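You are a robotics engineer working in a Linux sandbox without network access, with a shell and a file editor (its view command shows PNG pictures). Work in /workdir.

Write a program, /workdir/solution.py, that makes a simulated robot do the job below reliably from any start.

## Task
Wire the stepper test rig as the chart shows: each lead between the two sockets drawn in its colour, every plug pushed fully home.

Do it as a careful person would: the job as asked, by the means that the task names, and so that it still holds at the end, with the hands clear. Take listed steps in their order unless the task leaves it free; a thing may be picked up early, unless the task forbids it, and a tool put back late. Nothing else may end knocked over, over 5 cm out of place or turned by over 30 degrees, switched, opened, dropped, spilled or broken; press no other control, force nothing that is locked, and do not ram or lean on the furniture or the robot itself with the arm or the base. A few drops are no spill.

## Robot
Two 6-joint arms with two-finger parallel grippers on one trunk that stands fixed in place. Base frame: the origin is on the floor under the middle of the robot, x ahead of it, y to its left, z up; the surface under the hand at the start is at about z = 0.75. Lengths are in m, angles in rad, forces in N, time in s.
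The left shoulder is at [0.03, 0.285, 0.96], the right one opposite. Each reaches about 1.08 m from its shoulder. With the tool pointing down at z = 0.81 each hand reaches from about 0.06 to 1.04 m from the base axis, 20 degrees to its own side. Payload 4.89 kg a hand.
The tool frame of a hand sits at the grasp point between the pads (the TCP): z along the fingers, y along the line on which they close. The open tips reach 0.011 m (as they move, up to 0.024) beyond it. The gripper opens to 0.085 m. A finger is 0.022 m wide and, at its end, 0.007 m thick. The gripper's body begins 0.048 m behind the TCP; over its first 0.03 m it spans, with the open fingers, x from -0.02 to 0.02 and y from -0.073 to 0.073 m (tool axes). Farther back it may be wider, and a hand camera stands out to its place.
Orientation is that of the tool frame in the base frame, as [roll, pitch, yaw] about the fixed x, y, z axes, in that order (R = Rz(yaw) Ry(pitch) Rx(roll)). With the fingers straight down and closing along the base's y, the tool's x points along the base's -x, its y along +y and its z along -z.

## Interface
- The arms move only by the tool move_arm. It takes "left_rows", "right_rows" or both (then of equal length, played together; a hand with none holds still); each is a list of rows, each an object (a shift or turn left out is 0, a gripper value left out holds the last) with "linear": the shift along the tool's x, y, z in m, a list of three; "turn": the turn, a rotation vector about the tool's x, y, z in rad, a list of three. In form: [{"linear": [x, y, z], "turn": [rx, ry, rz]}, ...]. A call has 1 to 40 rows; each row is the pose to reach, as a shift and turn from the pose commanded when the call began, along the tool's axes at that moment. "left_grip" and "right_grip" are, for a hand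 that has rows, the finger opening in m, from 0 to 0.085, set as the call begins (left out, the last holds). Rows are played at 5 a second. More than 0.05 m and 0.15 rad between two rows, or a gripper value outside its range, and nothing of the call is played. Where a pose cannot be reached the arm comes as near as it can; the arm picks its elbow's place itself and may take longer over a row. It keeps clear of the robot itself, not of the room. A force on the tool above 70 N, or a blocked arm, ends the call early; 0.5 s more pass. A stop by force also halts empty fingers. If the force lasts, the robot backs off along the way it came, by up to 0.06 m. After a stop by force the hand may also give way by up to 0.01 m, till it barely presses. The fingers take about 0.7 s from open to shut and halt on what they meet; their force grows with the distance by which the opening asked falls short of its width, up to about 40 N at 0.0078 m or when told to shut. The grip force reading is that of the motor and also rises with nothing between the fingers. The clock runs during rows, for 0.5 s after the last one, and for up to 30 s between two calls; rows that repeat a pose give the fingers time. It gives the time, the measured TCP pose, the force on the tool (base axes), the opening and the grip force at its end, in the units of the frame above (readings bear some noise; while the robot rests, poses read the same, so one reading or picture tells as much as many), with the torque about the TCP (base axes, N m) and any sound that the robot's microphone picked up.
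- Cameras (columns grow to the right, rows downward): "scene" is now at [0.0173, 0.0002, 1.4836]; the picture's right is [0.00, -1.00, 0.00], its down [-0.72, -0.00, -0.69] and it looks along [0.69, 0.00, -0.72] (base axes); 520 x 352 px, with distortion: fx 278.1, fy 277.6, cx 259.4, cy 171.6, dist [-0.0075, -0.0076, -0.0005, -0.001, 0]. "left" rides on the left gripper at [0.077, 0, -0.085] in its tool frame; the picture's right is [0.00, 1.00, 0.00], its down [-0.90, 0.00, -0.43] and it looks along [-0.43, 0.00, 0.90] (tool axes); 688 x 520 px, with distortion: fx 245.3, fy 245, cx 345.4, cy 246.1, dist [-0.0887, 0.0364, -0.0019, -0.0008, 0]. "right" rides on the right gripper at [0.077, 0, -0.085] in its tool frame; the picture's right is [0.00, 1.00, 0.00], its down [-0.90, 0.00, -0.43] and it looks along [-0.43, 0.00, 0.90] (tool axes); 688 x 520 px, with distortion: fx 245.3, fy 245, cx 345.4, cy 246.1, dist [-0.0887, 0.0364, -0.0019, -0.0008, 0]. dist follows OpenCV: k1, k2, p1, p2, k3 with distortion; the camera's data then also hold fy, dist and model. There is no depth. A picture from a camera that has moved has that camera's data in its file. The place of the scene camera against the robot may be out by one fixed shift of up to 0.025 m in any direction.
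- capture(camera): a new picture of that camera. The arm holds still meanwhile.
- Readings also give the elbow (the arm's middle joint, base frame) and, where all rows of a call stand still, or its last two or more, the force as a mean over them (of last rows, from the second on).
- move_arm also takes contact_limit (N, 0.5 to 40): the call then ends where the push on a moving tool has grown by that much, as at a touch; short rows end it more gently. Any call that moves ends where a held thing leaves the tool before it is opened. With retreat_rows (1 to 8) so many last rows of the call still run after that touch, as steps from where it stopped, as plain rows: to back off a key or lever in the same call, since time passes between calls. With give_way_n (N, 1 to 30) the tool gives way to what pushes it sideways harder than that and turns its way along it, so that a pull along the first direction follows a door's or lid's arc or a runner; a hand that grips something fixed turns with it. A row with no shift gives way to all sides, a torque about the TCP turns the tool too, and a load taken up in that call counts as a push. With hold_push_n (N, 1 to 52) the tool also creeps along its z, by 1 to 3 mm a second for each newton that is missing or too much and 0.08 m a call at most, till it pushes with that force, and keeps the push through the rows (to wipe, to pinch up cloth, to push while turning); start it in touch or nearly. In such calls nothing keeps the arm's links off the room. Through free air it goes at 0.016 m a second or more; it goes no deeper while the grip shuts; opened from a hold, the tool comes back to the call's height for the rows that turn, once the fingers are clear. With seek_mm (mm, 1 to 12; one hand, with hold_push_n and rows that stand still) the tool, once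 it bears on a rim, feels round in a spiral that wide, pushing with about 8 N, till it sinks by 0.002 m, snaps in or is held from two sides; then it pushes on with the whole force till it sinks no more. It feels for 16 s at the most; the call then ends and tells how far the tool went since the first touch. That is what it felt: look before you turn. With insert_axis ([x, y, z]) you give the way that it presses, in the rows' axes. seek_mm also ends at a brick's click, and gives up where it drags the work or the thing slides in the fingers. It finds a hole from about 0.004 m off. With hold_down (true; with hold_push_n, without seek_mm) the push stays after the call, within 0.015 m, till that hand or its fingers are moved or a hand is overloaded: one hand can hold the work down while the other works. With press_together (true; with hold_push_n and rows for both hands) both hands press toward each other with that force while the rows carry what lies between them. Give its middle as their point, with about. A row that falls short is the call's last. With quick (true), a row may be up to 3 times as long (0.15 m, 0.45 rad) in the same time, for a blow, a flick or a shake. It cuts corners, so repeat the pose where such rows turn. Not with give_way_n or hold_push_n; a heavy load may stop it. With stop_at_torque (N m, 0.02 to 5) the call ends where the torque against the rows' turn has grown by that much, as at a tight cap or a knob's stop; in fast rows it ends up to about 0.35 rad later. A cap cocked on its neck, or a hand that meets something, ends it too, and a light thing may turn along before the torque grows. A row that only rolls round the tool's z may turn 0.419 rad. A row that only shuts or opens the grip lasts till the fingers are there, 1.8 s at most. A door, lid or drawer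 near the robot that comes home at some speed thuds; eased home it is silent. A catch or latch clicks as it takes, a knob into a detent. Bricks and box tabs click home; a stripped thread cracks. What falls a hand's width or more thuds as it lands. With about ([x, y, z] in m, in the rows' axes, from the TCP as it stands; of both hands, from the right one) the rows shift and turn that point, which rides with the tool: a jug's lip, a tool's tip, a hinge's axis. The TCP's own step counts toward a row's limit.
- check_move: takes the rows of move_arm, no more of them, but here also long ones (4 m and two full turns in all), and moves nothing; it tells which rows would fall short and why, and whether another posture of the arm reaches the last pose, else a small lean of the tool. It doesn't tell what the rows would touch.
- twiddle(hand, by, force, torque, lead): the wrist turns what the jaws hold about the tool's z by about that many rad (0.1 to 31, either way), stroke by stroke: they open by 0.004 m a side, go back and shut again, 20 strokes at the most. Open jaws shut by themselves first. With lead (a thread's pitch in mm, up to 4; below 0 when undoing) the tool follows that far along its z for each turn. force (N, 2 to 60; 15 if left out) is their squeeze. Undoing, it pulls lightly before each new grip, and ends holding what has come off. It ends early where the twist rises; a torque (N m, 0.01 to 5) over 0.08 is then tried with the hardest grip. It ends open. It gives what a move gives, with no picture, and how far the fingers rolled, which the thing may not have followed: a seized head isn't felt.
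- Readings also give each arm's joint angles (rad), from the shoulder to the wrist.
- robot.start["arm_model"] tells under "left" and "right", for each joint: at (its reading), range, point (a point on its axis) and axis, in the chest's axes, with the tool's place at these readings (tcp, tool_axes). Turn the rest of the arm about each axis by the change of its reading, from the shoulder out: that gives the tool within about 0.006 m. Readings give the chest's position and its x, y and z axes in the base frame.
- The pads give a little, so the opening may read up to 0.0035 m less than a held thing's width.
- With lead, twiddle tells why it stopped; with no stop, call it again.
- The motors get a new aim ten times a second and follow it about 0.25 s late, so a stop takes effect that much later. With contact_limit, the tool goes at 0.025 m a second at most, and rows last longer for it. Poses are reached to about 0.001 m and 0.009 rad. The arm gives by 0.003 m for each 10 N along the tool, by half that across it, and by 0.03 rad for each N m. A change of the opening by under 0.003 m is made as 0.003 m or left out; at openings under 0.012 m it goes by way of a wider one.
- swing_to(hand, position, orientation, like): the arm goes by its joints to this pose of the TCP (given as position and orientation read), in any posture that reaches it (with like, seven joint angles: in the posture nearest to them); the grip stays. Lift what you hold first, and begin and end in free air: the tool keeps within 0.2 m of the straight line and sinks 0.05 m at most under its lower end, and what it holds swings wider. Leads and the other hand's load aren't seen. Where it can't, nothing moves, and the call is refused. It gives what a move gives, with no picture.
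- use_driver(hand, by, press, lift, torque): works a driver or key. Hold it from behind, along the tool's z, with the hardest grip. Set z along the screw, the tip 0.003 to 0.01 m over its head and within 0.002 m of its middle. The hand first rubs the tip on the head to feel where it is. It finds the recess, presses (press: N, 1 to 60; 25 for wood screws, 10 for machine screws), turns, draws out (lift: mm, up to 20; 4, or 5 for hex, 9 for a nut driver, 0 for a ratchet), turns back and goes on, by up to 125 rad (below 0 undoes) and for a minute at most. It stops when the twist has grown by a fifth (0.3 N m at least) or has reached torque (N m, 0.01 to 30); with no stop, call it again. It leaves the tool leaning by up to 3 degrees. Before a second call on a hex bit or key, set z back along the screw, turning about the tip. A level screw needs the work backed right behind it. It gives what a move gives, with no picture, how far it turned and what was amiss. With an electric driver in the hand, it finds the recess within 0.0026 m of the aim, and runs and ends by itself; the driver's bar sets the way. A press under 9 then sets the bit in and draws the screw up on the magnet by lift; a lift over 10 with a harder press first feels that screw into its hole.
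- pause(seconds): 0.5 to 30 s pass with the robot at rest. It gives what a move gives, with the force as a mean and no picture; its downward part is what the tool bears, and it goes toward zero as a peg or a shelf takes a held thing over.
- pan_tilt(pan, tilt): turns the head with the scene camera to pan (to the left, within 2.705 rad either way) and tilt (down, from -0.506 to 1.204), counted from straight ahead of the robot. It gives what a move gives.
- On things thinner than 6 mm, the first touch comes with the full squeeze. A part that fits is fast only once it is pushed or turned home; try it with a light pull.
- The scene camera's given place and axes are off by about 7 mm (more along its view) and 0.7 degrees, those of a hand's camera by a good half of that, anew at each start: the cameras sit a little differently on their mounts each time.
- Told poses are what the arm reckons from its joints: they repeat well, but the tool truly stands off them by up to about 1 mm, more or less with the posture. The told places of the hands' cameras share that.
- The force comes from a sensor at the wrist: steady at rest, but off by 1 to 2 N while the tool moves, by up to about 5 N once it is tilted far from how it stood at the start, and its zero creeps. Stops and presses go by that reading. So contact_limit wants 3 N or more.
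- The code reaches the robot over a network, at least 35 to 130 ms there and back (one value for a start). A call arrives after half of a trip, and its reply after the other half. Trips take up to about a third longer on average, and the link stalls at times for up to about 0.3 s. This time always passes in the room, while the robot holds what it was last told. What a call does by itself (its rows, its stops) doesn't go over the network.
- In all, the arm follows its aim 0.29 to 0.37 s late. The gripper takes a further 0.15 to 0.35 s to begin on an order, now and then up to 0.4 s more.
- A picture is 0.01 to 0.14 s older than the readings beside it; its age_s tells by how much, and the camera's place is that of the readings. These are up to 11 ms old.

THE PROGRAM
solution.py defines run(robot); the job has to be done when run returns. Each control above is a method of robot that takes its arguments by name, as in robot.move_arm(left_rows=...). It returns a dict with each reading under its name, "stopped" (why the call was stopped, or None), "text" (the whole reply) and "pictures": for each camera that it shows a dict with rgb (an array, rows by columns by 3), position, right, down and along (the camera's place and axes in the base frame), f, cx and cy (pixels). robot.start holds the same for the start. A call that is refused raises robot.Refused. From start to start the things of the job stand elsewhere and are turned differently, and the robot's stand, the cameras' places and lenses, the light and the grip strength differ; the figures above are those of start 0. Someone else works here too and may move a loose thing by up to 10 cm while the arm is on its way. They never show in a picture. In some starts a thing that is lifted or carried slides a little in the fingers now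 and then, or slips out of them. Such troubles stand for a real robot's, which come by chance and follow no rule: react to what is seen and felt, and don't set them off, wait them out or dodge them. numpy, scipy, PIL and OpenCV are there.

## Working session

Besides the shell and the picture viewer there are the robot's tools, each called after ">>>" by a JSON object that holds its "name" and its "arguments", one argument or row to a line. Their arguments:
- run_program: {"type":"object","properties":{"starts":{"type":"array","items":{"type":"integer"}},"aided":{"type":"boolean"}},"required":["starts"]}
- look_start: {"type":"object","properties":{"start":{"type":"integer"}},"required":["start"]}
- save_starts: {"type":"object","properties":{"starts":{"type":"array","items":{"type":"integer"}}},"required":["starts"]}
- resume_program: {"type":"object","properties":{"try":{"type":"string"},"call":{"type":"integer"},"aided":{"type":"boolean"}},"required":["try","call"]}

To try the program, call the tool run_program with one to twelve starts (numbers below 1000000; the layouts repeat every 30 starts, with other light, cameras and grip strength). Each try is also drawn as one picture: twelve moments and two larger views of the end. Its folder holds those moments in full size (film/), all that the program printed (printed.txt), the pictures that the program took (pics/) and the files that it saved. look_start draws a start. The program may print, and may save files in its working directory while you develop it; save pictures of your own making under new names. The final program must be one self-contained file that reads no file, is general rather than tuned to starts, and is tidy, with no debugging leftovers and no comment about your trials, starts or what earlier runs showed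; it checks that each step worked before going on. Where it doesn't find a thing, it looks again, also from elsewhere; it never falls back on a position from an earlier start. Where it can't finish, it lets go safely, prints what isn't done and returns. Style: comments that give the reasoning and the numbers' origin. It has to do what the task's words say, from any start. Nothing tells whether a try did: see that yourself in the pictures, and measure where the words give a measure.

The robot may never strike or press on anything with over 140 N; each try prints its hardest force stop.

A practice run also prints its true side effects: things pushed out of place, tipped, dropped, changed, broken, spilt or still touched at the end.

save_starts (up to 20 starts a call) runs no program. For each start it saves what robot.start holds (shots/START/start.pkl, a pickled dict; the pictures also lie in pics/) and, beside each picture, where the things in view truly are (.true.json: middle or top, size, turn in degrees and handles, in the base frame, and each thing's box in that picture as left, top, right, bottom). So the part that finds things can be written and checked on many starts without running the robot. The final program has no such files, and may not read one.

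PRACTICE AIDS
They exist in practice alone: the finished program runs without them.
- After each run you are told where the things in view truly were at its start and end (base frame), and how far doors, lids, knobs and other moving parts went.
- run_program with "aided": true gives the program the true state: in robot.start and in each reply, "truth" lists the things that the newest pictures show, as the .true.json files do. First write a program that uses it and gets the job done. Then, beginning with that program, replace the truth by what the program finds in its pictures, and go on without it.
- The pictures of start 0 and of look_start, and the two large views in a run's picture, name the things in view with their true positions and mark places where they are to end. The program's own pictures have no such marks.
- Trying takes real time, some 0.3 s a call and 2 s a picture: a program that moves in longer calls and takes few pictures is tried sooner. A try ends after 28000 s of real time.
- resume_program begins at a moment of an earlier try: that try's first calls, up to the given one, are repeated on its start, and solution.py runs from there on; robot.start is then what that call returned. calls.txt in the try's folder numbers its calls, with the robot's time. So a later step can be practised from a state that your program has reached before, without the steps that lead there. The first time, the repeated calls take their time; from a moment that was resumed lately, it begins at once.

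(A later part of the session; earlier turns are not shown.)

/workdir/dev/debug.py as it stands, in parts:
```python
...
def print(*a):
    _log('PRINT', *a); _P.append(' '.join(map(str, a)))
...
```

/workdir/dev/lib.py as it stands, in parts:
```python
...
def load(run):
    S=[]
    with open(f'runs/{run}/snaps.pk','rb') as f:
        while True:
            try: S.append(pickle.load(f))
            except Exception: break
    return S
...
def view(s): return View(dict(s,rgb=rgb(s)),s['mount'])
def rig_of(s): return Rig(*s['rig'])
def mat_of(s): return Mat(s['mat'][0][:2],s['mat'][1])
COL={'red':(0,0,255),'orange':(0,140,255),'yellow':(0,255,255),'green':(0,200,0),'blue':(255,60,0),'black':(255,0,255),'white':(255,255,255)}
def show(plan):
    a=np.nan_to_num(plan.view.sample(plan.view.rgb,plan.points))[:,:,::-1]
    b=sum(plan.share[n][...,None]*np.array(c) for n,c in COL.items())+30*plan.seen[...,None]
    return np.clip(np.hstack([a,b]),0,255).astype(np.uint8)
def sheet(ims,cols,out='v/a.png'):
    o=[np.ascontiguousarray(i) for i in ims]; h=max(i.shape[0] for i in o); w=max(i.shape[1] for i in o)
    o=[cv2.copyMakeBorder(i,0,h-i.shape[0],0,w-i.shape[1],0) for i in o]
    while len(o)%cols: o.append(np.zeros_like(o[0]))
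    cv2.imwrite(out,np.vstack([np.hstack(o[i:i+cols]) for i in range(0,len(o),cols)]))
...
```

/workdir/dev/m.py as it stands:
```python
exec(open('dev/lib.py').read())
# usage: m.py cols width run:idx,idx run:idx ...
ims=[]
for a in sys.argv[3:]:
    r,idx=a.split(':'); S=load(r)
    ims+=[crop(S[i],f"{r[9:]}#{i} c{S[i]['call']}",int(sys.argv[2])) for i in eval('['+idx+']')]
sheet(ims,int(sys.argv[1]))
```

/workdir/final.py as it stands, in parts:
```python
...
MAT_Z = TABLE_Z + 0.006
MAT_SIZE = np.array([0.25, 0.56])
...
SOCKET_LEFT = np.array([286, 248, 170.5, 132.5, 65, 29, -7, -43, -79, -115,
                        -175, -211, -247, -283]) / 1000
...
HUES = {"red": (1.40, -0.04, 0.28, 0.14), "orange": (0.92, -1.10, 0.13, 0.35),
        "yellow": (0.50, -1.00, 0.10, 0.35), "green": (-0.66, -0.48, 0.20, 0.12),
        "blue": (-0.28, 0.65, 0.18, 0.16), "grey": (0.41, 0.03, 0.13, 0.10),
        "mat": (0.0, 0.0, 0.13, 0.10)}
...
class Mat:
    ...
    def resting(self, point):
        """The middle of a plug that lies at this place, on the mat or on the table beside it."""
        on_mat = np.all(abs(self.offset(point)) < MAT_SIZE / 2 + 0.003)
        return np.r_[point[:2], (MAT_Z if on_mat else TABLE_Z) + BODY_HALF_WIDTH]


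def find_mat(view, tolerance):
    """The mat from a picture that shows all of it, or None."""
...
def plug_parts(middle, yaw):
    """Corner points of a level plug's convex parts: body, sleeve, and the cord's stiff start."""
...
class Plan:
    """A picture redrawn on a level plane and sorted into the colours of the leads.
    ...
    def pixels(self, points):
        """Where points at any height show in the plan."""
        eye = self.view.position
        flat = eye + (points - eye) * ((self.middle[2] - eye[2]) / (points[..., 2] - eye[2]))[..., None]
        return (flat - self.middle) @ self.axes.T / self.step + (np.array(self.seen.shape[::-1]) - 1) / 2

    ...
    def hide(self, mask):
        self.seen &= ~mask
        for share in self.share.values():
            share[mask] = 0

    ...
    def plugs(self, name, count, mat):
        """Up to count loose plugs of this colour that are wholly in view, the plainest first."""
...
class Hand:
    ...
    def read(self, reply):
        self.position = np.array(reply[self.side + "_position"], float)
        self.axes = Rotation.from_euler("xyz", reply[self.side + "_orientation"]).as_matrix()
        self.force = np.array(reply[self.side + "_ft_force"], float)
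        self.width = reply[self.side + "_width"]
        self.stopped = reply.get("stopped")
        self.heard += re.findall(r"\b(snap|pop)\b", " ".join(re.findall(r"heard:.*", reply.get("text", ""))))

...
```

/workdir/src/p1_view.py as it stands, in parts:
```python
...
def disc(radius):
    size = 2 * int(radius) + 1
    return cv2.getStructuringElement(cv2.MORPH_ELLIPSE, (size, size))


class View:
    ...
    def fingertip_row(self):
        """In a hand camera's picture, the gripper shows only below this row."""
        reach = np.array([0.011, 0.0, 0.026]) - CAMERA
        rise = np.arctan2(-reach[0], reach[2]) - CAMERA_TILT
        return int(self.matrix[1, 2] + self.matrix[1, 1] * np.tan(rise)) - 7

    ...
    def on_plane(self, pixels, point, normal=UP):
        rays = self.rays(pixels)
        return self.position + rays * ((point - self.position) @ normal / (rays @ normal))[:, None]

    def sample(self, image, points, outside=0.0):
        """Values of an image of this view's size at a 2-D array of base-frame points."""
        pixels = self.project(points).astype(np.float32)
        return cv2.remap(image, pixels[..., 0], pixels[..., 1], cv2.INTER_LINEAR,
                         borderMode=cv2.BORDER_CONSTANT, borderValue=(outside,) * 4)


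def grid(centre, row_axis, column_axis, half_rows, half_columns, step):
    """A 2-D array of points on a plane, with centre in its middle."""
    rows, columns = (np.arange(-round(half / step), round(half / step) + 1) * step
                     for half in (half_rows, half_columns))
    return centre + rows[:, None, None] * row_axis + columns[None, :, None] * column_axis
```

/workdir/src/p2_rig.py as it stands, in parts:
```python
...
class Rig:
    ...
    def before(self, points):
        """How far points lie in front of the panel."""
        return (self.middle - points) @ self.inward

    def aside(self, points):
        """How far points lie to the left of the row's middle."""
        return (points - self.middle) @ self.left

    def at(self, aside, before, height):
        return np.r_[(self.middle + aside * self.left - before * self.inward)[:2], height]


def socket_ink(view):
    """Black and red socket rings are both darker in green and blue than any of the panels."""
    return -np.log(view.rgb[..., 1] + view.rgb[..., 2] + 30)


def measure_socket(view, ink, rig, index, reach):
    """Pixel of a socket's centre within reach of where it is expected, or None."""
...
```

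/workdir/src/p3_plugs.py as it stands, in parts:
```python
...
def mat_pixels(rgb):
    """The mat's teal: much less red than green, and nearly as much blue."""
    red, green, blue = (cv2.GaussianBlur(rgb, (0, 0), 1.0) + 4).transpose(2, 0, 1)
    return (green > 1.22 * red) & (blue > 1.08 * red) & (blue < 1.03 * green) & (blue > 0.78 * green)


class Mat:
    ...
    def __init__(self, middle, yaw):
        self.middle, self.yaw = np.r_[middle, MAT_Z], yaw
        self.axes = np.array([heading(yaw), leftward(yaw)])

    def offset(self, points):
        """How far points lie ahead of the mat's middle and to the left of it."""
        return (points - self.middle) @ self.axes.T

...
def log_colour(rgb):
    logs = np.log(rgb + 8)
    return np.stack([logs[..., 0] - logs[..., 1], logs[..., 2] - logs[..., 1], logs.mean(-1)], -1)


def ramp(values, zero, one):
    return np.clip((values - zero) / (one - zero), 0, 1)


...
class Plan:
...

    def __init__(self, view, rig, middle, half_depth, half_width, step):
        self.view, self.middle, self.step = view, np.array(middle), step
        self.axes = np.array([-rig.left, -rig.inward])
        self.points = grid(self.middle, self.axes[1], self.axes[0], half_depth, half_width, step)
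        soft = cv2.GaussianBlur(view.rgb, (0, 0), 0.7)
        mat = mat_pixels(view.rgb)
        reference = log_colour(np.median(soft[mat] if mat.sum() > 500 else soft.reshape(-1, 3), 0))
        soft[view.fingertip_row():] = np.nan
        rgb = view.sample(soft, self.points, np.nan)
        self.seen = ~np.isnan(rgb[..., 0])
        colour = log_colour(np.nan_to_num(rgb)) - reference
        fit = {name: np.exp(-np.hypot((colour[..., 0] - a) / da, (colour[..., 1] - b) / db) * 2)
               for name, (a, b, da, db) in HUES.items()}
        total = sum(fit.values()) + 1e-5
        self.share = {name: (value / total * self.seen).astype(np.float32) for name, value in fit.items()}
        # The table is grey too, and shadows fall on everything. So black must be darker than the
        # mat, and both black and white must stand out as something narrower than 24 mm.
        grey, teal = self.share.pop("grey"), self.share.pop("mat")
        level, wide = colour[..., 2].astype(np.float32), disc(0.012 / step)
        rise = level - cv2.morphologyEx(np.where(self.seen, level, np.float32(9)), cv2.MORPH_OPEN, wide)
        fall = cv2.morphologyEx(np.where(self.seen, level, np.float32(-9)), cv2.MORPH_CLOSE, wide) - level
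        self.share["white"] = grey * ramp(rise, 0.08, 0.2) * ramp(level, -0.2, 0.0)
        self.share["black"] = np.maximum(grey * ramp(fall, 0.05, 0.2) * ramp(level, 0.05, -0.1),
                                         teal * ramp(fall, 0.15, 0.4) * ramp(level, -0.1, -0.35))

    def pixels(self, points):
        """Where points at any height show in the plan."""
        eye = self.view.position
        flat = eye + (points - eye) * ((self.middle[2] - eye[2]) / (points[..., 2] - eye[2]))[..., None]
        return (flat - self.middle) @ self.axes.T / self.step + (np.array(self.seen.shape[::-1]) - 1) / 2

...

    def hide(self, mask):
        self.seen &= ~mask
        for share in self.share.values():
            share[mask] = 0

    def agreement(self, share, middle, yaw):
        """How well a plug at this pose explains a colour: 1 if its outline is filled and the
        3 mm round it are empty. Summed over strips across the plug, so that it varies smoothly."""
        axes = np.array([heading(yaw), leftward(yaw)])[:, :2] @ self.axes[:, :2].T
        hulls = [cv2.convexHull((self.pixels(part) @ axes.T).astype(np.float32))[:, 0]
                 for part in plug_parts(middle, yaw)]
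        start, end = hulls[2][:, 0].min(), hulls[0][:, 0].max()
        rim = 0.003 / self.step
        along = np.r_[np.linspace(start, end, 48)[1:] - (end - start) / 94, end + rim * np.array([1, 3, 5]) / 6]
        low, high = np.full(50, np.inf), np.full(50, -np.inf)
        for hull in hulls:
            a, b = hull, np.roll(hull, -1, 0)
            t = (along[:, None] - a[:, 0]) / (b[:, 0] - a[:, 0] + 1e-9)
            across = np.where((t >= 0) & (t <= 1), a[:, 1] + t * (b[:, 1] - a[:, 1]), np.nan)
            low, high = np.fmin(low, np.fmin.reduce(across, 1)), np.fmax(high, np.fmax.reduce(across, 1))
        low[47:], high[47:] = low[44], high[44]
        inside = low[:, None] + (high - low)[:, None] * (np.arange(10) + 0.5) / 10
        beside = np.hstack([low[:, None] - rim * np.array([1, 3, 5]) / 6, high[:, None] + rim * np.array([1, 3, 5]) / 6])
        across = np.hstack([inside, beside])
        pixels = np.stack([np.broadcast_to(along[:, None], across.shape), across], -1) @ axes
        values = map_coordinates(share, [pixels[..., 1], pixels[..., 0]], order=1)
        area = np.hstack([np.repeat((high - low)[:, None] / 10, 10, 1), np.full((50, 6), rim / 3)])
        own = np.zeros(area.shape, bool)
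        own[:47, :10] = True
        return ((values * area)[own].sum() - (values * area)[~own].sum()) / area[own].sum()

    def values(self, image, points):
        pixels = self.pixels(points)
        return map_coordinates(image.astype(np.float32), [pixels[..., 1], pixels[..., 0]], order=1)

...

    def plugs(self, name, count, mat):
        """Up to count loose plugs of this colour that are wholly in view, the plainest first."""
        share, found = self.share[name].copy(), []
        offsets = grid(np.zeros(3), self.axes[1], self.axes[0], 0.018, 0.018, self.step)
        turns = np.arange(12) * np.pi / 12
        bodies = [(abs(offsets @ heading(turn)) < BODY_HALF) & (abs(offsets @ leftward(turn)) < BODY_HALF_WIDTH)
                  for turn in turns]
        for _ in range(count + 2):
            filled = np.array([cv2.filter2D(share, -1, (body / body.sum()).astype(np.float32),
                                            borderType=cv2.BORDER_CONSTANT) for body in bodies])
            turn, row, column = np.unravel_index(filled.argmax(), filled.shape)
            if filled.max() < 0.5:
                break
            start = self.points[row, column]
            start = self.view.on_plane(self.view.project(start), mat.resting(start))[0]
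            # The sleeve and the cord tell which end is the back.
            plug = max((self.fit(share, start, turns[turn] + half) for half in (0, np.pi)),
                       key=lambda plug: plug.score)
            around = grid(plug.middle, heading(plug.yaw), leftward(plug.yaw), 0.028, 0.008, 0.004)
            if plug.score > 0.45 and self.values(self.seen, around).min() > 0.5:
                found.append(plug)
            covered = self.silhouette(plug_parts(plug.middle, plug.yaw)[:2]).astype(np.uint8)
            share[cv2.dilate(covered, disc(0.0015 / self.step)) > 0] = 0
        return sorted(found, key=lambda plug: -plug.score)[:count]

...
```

View /workdir/v/a.png

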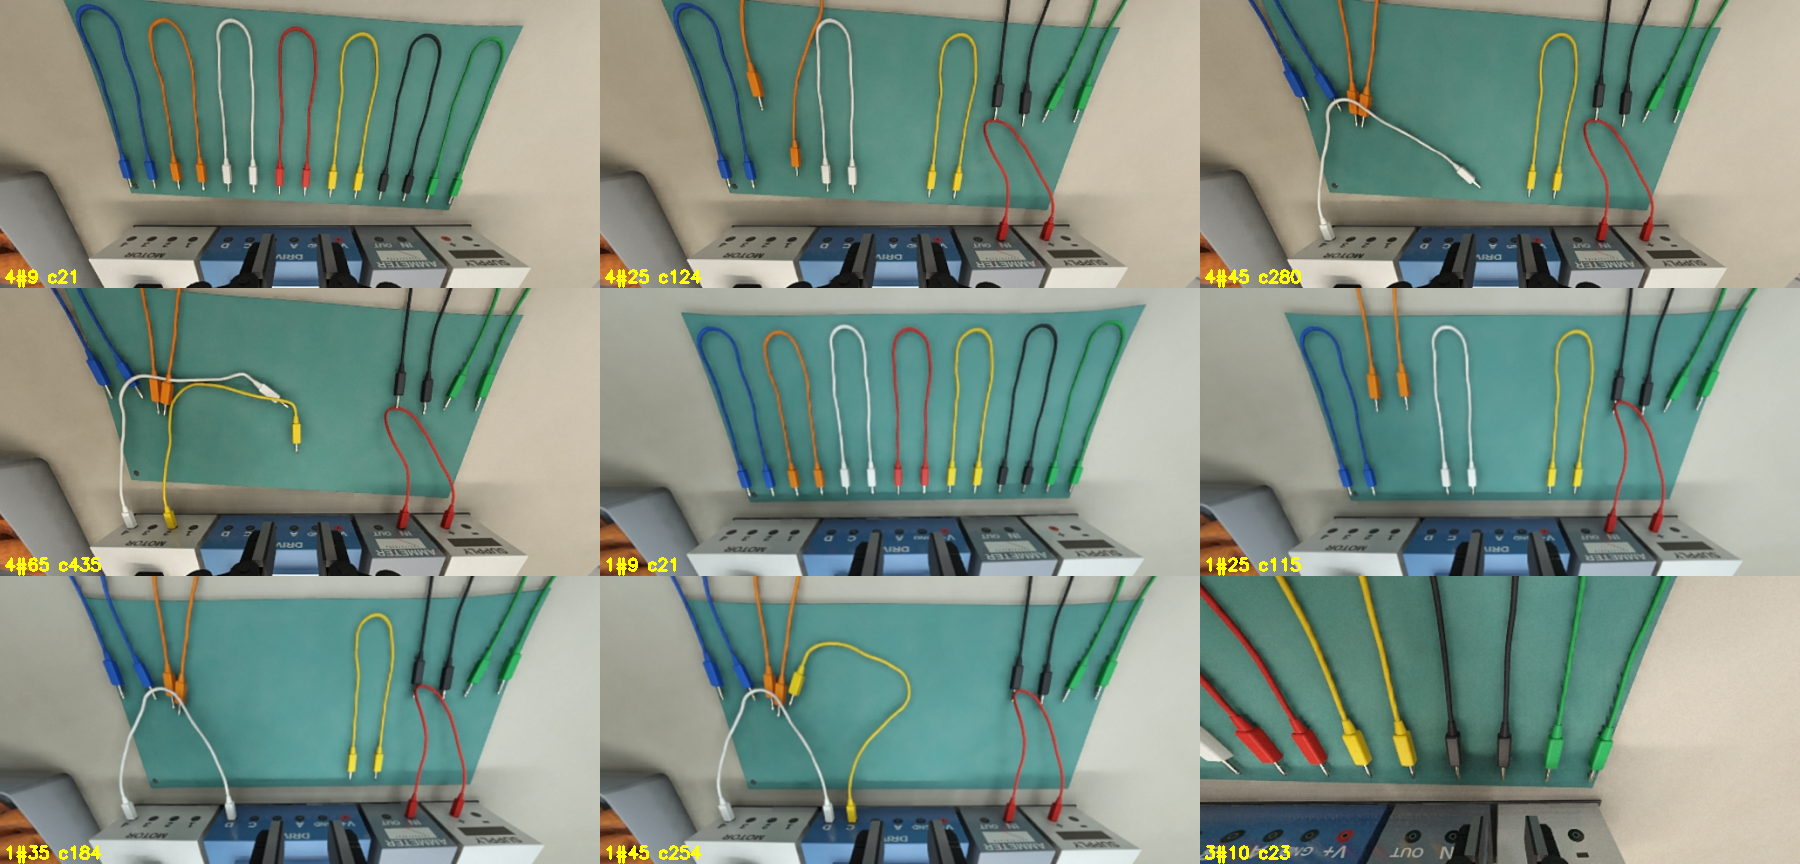

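```bash
cd /workdir && cat > dev/l.sh <<'EOF'
#!/bin/bash
# l.sh run from to : the log between two calls, shortened
awk -v a=$2 -v b=$3 '{n=substr($1,2)+0; if(n>=a&&n<=b)print}' /workdir/runs/$1/log.txt | sed -E "s/stopped in row/stop/; s/\(right hand\):? ?//; s/the force on the tool changed by as much as was asked//; s/; the commanded pose (is now the measured one|now lies on the row's line, as far along as the tool got)//; s/ +\. move//; s/ z762//g; s/Plug//g; s/,Plan//; s/ t[0-9]+ / /; s/'//g; s/right_gri/g/; s/contact_l/cl/" | cut -c1-${4:-150}
EOF
chmod +x dev/l.sh; grep -m1 -n "limit at 7" runs/008_start1/log.txt | cut -c1-20; c=$(grep -m1 "limit at 7" runs/008_start1/log.txt | cut -d' ' -f1 | tr -d c); dev/l.sh 008_start1 $((c-4)) $((c+2)); echo; dev/l.sh 008_start0 343 351; echo; dev/l.sh 008_start4 1079 1083
cat > dev/t7.py <<'EOF'
exec(open('dev/lib.py').read())
for run in sys.argv[1:]:
    S=load(run); out=[]
    for i,s in enumerate(S):
        if s['rig'] is None or abs(s['p'][2]-1.006)>0.003: continue
        v=view(s); rig=rig_of(s); ink=socket_ink(v); e=[]
        for k in range(14):
            if k in s['home'] or abs(SOCKET_LEFT[k])<0.1: continue
            p=measure_socket(v,ink,rig,k,0.008)
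            if p is not None:
                q=v.on_plane(p,rig.middle)[0]; e.append((SOCKET_LEFT[k],rig.aside(q)-SOCKET_LEFT[k],rig.before(q)))
        e=np.array(e).reshape(-1,3)
        out.append(f"c{s['call']}:"+'/'.join('%.1f,%.1f'%tuple(1000*np.median(e[m,1:],0)) if m.any() else '-' for m in (e[:,0]>0,e[:,0]<0)))
    print(run,*out[::5])
EOF
python3 dev/t7.py 008_start0 008_start4 008_start1
```

```text
863:c610 t985   . mo
c606 8 {g: 0.026} u0.4 d110.6 z1006.6 F [ 1.1  0.2 -1.1] w26.0 g0 
c607   pic 121
c607 next_move (black) -> (green,([u49 d50],67deg,0.84),[u49 d213])
c608 4 {g: 0.026} u49.7 d59.7 z856.1 F [ 0.5 -0.4  0.1] w26.0 g0 
c609   pic 122
c610 10  u44.2 d52.2 z806.5 F [ 0.   0.6 -0.7] w26.0 g0 stop 10 the force on the tool passed its limit at 70 N (the readings are from after the stop)
c610 PRINT black lead: the hand did not arrive (stop 10 the force on the tool passed its limit at 70 N (the readings are from after the stop))
c610 RECOVER ()
c611 1 {g: 0.026} u44.4 d51.6 z806.8 F [ 0.7  0.5 -0.7] w26.0 g0 
c612 3  u27.5 d58.7 z874.0 F [ 0.8  0.1 -1.2] w26.0 g0 

c343   pic 57
c344 2 {g: 0.026} u-0.8 d110.5 z936.7 F [0.  0.2 0.4] w25.8 g0 
c345   pic 58
c346 5 {g: 0.026} u200.5 d110.9 z934.4 F [ 0.4 -0.1  0.1] w25.8 g0 
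c347   pic 59
c348 9 {g: 0.026} u-200.1 d108.3 z935.3 F [0.  0.7 0.4] w25.8 g0 
c349   pic 60
c350 14 {g: 0.026} u341.0 d113.0 z934.7 F [ 0.4  0.  -0.2] w25.8 g0 
c350 PRINT orange lead: the hand did not arrive (out of reach)
c350 RECOVER ()
c351 1 {g: 0.026} u340.1 d112.4 z935.2 F [0.2 0.1 0.3] w25.8 g0 

c1079 3  u-243.8 d175.5 z922.4 F [-0.5  0.5 -0.8] w26.1 g0 
c1080 6 {g: 0.026} u0.2 d109.2 z1006.1 F [-0.8 -0.3 -0.6] w26.1 g0 
c1081   pic 168
c1081 next_move (orange) -> (black,([u166 d58],-126deg,0.62),[u166 d217])
c1082 6 {g: 0.026} u130.1 d65.2 z907.3 F [-1.4 -0.4  2.5] w25.7 g0 stop 6 the force on the tool passed its limit at 76 N (the readings are from after 
c1082 PRINT orange lead: the hand did not arrive (stop 6 the force on the tool passed its limit at 76 N (the readings are from after the stop))
c1082 RECOVER ()
c1083 1 {g: 0.026} u130.0 d65.2 z907.2 F [-1.5 -0.8  4.5] w25.7 g0 
008_start0 c19:-0.3,-0.2/-0.8,-0.2 c65:-0.6,-0.2/-1.1,-0.3 c126:-0.5,0.0/-0.6,-0.1 c192:-0.3,-0.6/-0.7,-0.4 c271:-0.3,-0.5/-0.6,-0.3 c343:-0.1,-1.4/-0.8,-0.6 c386:0.1,-1.5/-0.8,-0.5 c452:-0.2,-1.4/-0.6,-0.6 c522:0.2,-1.5/-0.6,-1.0 c562:-0.0,-1.5/-0.7,-1.0 c602:-0.1,-1.6/-0.5,-1.0 c660:-0.1,-1.1/-0.3,-0.5 c743:0.1,-1.3/-0.2,-0.4 c803:0.1,-1.6/-0.6,-0.8
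008_start4 c19:-0.1,0.1/0.4,0.4 c65:-0.4,0.1/-0.1,0.3 c135:0.3,-0.2/0.6,0.5 c208:0.1,-0.6/0.3,-1.3 c291:-0.1,-0.5/0.3,-1.1 c363:-0.0,-0.6/-0.1,-1.7 c446:-0.5,-0.5/0.1,-1.8 c535:-0.7,-1.1/-0.4,-2.1 c586:-0.2,-2.1/-0.2,-2.4 c621:-0.2,-2.0/0.1,-2.2 c708:-0.1,-2.4/-0.1,-2.6 c781:-0.1,-2.2/0.3,-2.6 c847:0.0,-2.3/0.2,-2.8 c907:0.3,-2.4/0.2,-2.9 c994:-0.4,-2.1/0.0,-2.7 c1081:-/- c1126:-/-
008_start1 c19:-1.2,-0.1/-0.5,-0.1 c65:-1.9,-0.1/-1.4,-0.4 c126:-1.4,-0.2/-0.8,-0.1 c195:-1.3,0.1/-1.3,-1.2 c262:-2.4,-0.3/-2.3,-1.6 c308:-1.4,-0.0/-0.6,-0.7 c342:-2.4,1.4/-0.8,0.2 c384:-0.9,-0.2/0.3,-0.4 c433:-1.7,-0.3/-0.4,-0.5 c502:-3.1,0.5/-1.5,-1.4 c551:-2.1,0.3/-0.2,-0.9 c591:-0.8,-0.0/0.6,-0.4 c629:-1.6,0.5/-0.4,-0.8 c666:-1.9,0.3/-0.3,-1.2 c704:-0.4,-1.3/0.2,-1.2 c742:-1.7,-0.2/-0.5,-1.6 c780:-1.8,0.3/-0.6,-1.1
```

```bash
cd /workdir && grep -h -E "not in the fingers|leaves|left the|slid|slip" runs/008_*/log.txt | cut -c1-140 | head -5; cat > dev/t8.py <<'EOF'
exec(open('dev/lib.py').read())
# t8.py run:idx:u:d:colour ... close plans with the plugs found
ims=[]
for a in sys.argv[1:]:
    r,i,u,d,c=a.split(':'); s=load(r)[int(i)]; rig=rig_of(s); mat=mat_of(s)
    plan=Plan(view(s),rig,mat.resting(rig.at(float(u)/1000,float(d)/1000,0.76)),0.07,0.07,0.0005); plan.hide(rig.before(plan.points)<0.008)
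    im=show(plan).astype(np.float32); w=im.shape[1]//2; im[:,:w]*=min(2.5,200/np.percentile(im[:,:w],98)); im=np.clip(im,0,255).astype(np.uint8); o=[]
    for p in plan.plugs(c,2,mat):
        o.append('u%.1f d%.1f %.0f s%.2f'%(rig.aside(p.middle)*1000,rig.before(p.middle)*1000,np.degrees(p.yaw-rig.yaw),p.score))
        for part in plug_parts(p.middle,p.yaw): cv2.polylines(im,[cv2.convexHull(plan.pixels(part).round().astype(np.int32))],True,(255,255,0))
    print(a,o); ims.append(im)
sheet(ims,3)
EOF
python3 dev/t8.py 008_start0:10:136:114:black 008_start3:10:136:114:black 008_start1:10:136:80:black 008_start4:10:150:90:black 008_start0:22:-115:119:white 008_start3:30:-115:110:white; grep -h -m1 "loose_plugs (black" runs/008_*/log.txt | cut -c30-
```

```text
c326 t513 PRINT black lead: the plug is not in the fingers
c507 t829 PRINT green lead: the plug is not in the fingers
c527 t864 PRINT green lead: the plug is not in the fingers
c536 t878 PRINT green lead: the plug is not in the fingers
008_start0:10:136:114:black ['u179.3 d114.2 -1 s0.82', 'u138.1 d121.1 -2 s0.73']
008_start3:10:136:114:black ['u182.6 d78.3 9 s0.56', 'u180.4 d123.1 -0 s0.48']
008_start1:10:136:80:black ['u162.2 d101.4 0 s0.58']
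008_start4:10:150:90:black ['u181.3 d93.8 -3 s0.62', 'u179.5 d51.4 87 s0.60']
008_start0:22:-115:119:white ['u-112.2 d118.4 2 s0.74', 'u-70.2 d117.6 1 s0.68']
008_start3:30:-115:110:white ['u-75.6 d80.6 -2 s0.92']
an) -> (Plug([u179 d113 z762],-0deg,0.78),Plug([u136 d114 z762],-0deg,0.80))
an) -> (Plug([u200 d80 z762],1deg,0.79),Plug([u158 d79 z762],0deg,0.77))
an) -> (Plug([u216 d71 z762],1deg,0.75),Plug([u174 d72 z762],1deg,0.76))
an) -> (Plug([u179 d84 z762],-0deg,0.79),Plug([u137 d86 z762],1deg,0.79))
```

View /workdir/v/a.png

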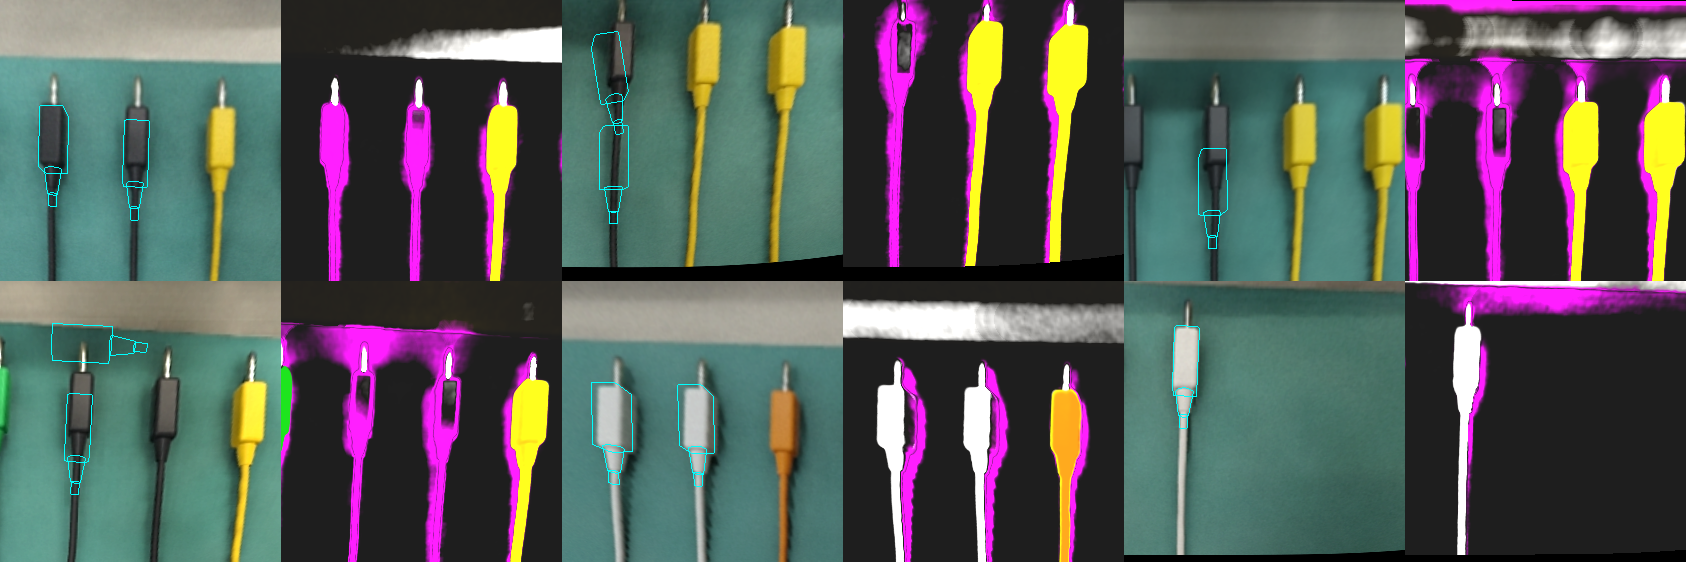

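```bash
cd /workdir && python3 - <<'EOF'
s=open('src/p3_plugs.py').read()
a=s.index('    def __init__(self, view, rig, middle'); b=s.index('    def pixels(self')
s=s[:a]+'''    def __init__(self, view, rig, mat, middle, half_depth, half_width, step):
        self.view, self.mat, self.middle, self.step = view, mat, mat.resting(middle), step
        self.axes = np.array([-rig.left, -rig.inward])
        self.points = grid(self.middle, self.axes[1], self.axes[0], half_depth, half_width, step)
        soft = cv2.GaussianBlur(view.rgb, (0, 0), 0.7)
        teal = mat_pixels(view.rgb)
        reference = log_colour(np.median(soft[teal] if teal.sum() > 500 else soft.reshape(-1, 3), 0))
        soft[view.fingertip_row():] = np.nan
        rgb = view.sample(soft, self.points, np.nan)
        self.seen = ~np.isnan(rgb[..., 0]) & (rig.before(self.points) > 0.012)
        red, blue, level = (log_colour(np.nan_to_num(rgb)) - reference).astype(np.float32).transpose(2, 0, 1)
        fit = {name: np.exp(-2 * np.hypot((red - a) / da, (blue - b) / db)) for name, (a, b, da, db) in HUES.items()}
        total = sum(fit.values()) + 1e-5
        self.share = {name: value / total * self.seen for name, value in fit.items()}
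        self.split_grey(self.share.pop("grey"), self.share.pop("mat"), red, level)

    def split_grey(self, grey, teal, red, level):
        """Sort grey into black, white and table; level is the log of the brightness."""
        def local(weights, size):
            blurred = [cv2.GaussianBlur(image, (0, 0), size / self.step) for image in (weights * level, weights)]
            return blurred[0] / (blurred[1] + 1e-3)

        # On the mat, anything grey is a lead. Glare makes black as bright as the mat and shade
        # makes white as dark, so the two are told apart by the mean over a plug's width.
        ground = local(teal, 0.012)
        bright = ramp(local(grey, 0.0025) - ground, 0.12, 0.25)
        # A blurred black edge is dark and slightly grey, unlike a shadow, which stays teal.
        edge = teal * ramp(level - ground, -0.05, -0.3) * ramp(red, 0.04, 0.14)
        # On the grey table, a lead has to stand out as something narrower than 24 mm.
        eye = self.view.position
        below = eye + (self.points - eye) * (MAT_Z - eye[2]) / (self.middle[2] - eye[2])
        outside = (abs(self.mat.offset(below)) - MAT_SIZE / 2).max(-1)
        table, wide = self.seen & (outside > 0.004), disc(0.012 / self.step)
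        rise = level - cv2.morphologyEx(np.where(table, level, np.float32(9)), cv2.MORPH_OPEN, wide)
        fall = cv2.morphologyEx(np.where(table, level, np.float32(-9)), cv2.MORPH_CLOSE, wide) - level
        on_mat = outside < -0.004
        self.share["white"] = grey * np.where(on_mat, bright, ramp(rise, 0.05, 0.15))
        self.share["black"] = np.where(on_mat, grey * (1 - bright) + edge,
                                       grey * np.where(table, ramp(fall, 0.25, 0.5), ramp(level - ground, 0, -0.2)))

'''+s[b:]
a=s.index('    def hide(self'); b=s.index('    def agreement')
s=s[:a]+s[b:]
s=s.replace("def plugs(self, name, count, mat):","def plugs(self, name, count):").replace("mat.resting(start))[0]","self.mat.resting(start))[0]")
open('src/p3_plugs.py','w').write(s)
t=open('dev/t8.py').read()
t=t.replace("Plan(view(s),rig,mat.resting(rig.at(float(u)/1000,float(d)/1000,0.76)),0.07,0.07,0.0005); plan.hide(rig.before(plan.points)<0.008)","Plan(view(s),rig,mat,rig.at(float(u)/1000,float(d)/1000,0.76),0.07,0.07,0.0005)").replace("plugs(c,2,mat)","plugs(c,2)")
open('dev/t8.py','w').write(t)
EOF
python3 dev/t8.py 008_start0:10:156:114:black 008_start3:10:186:74:black 008_start1:10:176:80:black 008_start4:10:150:90:black 008_start0:22:-115:119:white 008_start3:30:-115:90:white; cp v/a.png v/b.png
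cat > dev/t9.py <<'EOF'
exec(open('dev/lib.py').read())
# t9.py run:idx ... overview plans with the plugs found
ims=[]
for a in sys.argv[1:]:
    r,i=a.split(':'); s=load(r)[int(i)]; rig=rig_of(s); mat=mat_of(s)
    plan=Plan(view(s),rig,mat,rig.at(0,0.18,0.76),0.18,0.42,0.001)
    im=show(plan).astype(np.float32); w=im.shape[1]//2; im[:,:w]*=min(2.5,200/np.percentile(im[:,:w],98)); im=np.clip(im,0,255).astype(np.uint8); o=[]
    for c in COL:
      for p in plan.plugs(c,2):
        o.append('%s%.0f,%.0f,%.0f:%.2f'%(c[:3],rig.aside(p.middle)*1000,rig.before(p.middle)*1000,np.degrees(p.yaw-rig.yaw),p.score))
        for part in plug_parts(p.middle,p.yaw): cv2.polylines(im,[cv2.convexHull(plan.pixels(part).round().astype(np.int32))],True,(255,255,0))
    print(a,*o); ims.append(im)
sheet(ims,1)
EOF
python3 dev/t9.py 008_start3:9 008_start1:101; python3 -c "
import cv2,numpy as np
a,b=cv2.imread('v/a.png'),cv2.imread('v/b.png'); w=min(a.shape[1],b.shape[1]); cv2.imwrite('v/a.png',np.vstack([b[:,:w],a[:,:w]]))"
```

```text
008_start0:10:156:114:black ['u137.8 d113.2 -1 s0.88', 'u179.5 d112.1 -2 s0.85']
008_start3:10:186:74:black ['u218.3 d69.9 -3 s0.89', 'u177.1 d72.1 -3 s0.76']
008_start1:10:176:80:black ['u202.2 d79.2 -0 s0.90', 'u160.4 d80.2 -0 s0.84']
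008_start4:10:150:90:black ['u179.9 d82.3 -4 s0.87', 'u138.1 d85.3 -4 s0.87']
008_start0:22:-115:119:white ['u-113.7 d119.4 -1 s0.79', 'u-71.8 d118.4 -1 s0.76']
008_start3:30:-115:90:white ['u-75.8 d80.9 -2 s0.88']
008_start3:9 red49,77,-2:0.86 red8,79,-2:0.86 ora-160,86,-3:0.76 ora-117,84,-2:0.65 yel91,75,-2:0.85 yel133,73,-2:0.85 gre258,70,-1:0.90 gre299,68,-1:0.88 blu-201,87,-2:0.90 blu-242,89,-2:0.89 bla176,72,1:0.71 bla217,70,-1:0.65 whi-76,82,-2:0.81 whi-34,80,-1:0.80
008_start1:101 ora-335,151,-19:0.72 ora-349,163,-1:0.66 yel-313,154,-36:0.74 yel-95,73,5:0.49 gre50,50,69:0.83 gre43,214,-2:0.82 blu-401,155,-44:0.81 blu-360,179,-86:0.49 bla-157,213,-83:0.77 bla150,201,75:0.66 whi142,89,-4:0.57 whi140,139,173:0.56
```

View /workdir/v/a.png

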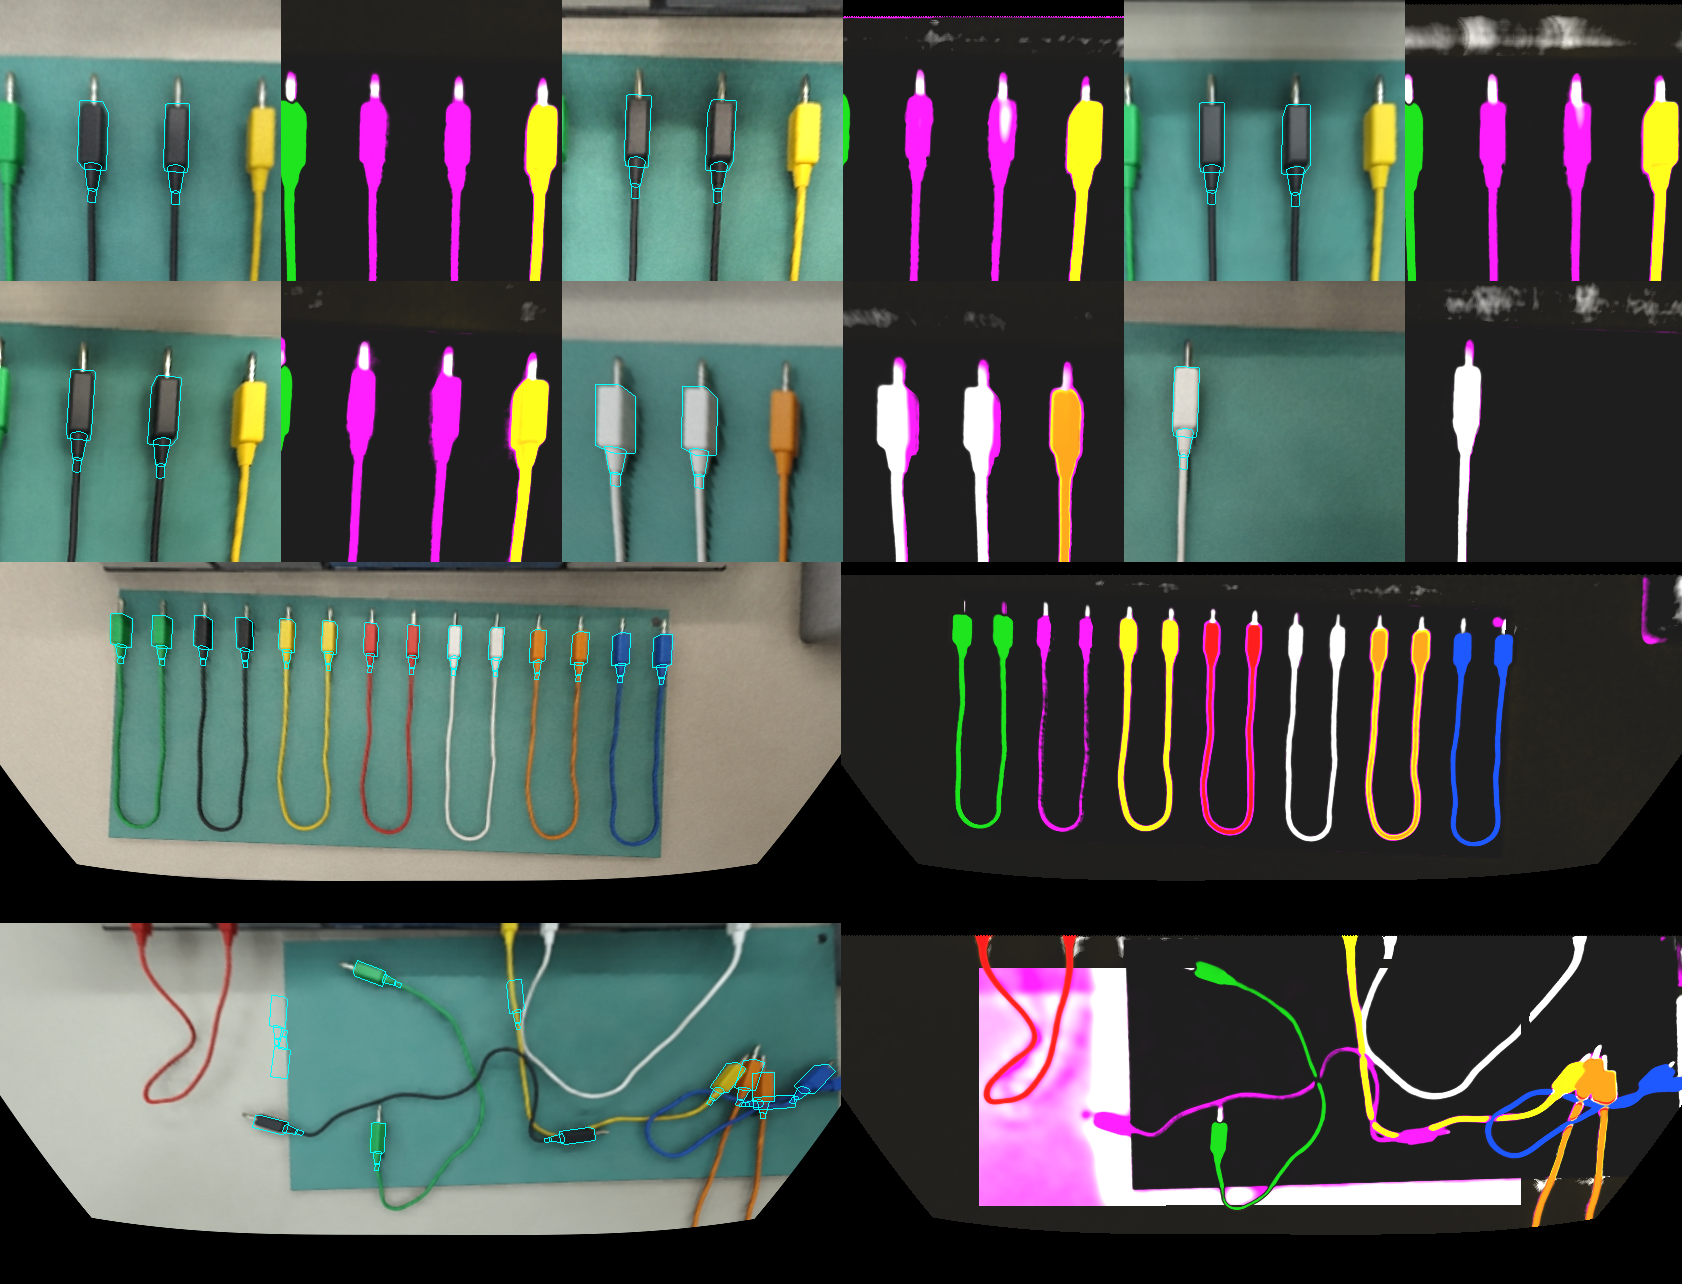

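```bash
cd /workdir && cat > dev/t10.py <<'EOF'
exec(open('dev/lib.py').read())
for run in sys.argv[1:]:
    S=load(run); out=[]; last=None
    for i,s in enumerate(S):
        if s['rig'] is None or s['p'][2]<1.0: continue
        m=find_mat(view(s),0.03); m0=mat_of(s)
        if m is None: continue
        e=np.r_[m0.offset(m.middle)*1000,np.degrees(m.yaw-m0.yaw)*5]
        if last is None or np.abs(e-last).max()>5: out.append(f"#{i}c{s['call']}:%.0f,%.0f,%.1f"%(e[0],e[1],e[2]/5)); last=e
    print(run,*out[:14])
EOF
python3 dev/t10.py 008_start0 008_start1 008_start3 008_start4
```

```text
008_start0 #7c17:26,-2,-0.3 #8c19:2,0,-0.0
008_start1 #7c17:16,5,-0.0 #8c19:1,1,-0.0 #91c462:31,-159,1.8
008_start3 #7c17:-2,-5,-0.5 #8c19:1,1,0.0
008_start4 #7c17:16,-22,-0.9 #8c19:-0,-0,-0.1 #153c1045:-31,-20,7.3 #160c1061:-20,-19,4.9 #168c1081:-28,-19,7.3 #169c1086:-19,-19,5.4
```

```bash
cd /workdir && python3 dev/m.py 3 560 008_start1:85,87,88,89,90,91; dev/l.sh 008_start1 440 462 130
```

```text
c440 1 {cl: 6} u33.6 d218.7 z783.6 F [ 0.2 -0.1  0. ] w12.0 g44 
c441 1 {g: 0.026} u33.6 d218.7 z783.6 F [ 0.4 -0.1  0. ] w26.0 g0 
c442 3  u33.7 d237.0 z850.9 F [ 0.4 -0.3 -0.8] w25.5 g0 
c443 5 {g: 0.026} u0.3 d110.6 z1005.8 F [ 0.4  0.2 -0.7] w25.5 g0 
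c444   pic 89
c444 loose_plugs (green) -> (([u278 d198],-20deg,0.80),([u58 d214],-38deg,0.89))
c444 next_move (green) -> (green,([u58 d214],-38deg,0.89),12)
c445 4 {g: 0.026} u57.4 d184.9 z856.0 F [ 0.5 -1.  -0.5] w25.5 g0 
c446   pic 90
c447 6  u63.0 d219.5 z803.3 F [ 0.6 -0.1  0.5] w25.5 g0 
c448 1 {cl: 6} u62.8 d219.4 z782.4 F [ 0.1 -0.3  0.3] w25.5 g0 
c449 1 {g: 0.0} u62.9 d219.3 z782.7 F [ 0.6 -0.2  0.5] w12.0 g44 
c449 pick (green,([u58 d214],-38deg,0.89)) -> ([u59 d214],-37deg,0.92) hold [ 6.6 20.4]
c449 PLUG_IN (12)
c450 20  u-247.3 d49.6 z817.9 F [ 0.1 -0.5 -0.4] w12.0 g44  heard: thud
c451 1  u-246.2 d44.9 z820.0 F [ 0.2  0.1 -0.5] w12.0 g44 
c452 5 {cl: 9} u-245.8 d35.5 z820.4 F [ 0.5  1.7 -1. ] w12.0 g44 stop 5 
c453 2 {hold_push: 12, seek_mm: 5} u-244.7 d24.4 z821.4 F [-1.2  0.  -0.3] w12.0 g44 stop 2 it sank and bears again, or is held fr
c454 3 {cl: 22} u-244.7 d23.1 z821.4 F [ 0.2  0.4 -1.3] w12.0 g44 stop 3 
c455 1  u-244.7 d23.2 z821.4 F [-0.3  0.  -0.4] w12.0 g44 
c456 3  u-245.1 d49.4 z821.0 F [ 0.6  0.  -0.5] w12.0 g43 
c456 PRINT green lead: the plug did not snap into MOTOR 3
c456 RECOVER ()
c456 LAY_DOWN ([u59 d214])
c457 16  u58.9 d220.6 z794.4 F [ 0.6 -0.3  0.3] w12.0 g44 
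c458 1 {cl: 6} u58.5 d221.2 z782.9 F [0.8 0.2 0.3] w12.0 g44 
c459 1 {g: 0.026} u58.6 d221.3 z782.9 F [0.5 0.5 0. ] w25.5 g0 
c460 3  u58.4 d239.7 z849.8 F [ 0.5  0.  -0.8] w25.5 g0 
c461 5 {g: 0.026} u-0.1 d110.1 z1007.0 F [ 0.7  0.8 -0.5] w25.5 g0 
c462   pic 91
c462 next_move (green) -> (black,([u151 d115],-109deg,0.83),[u151 d213])
```

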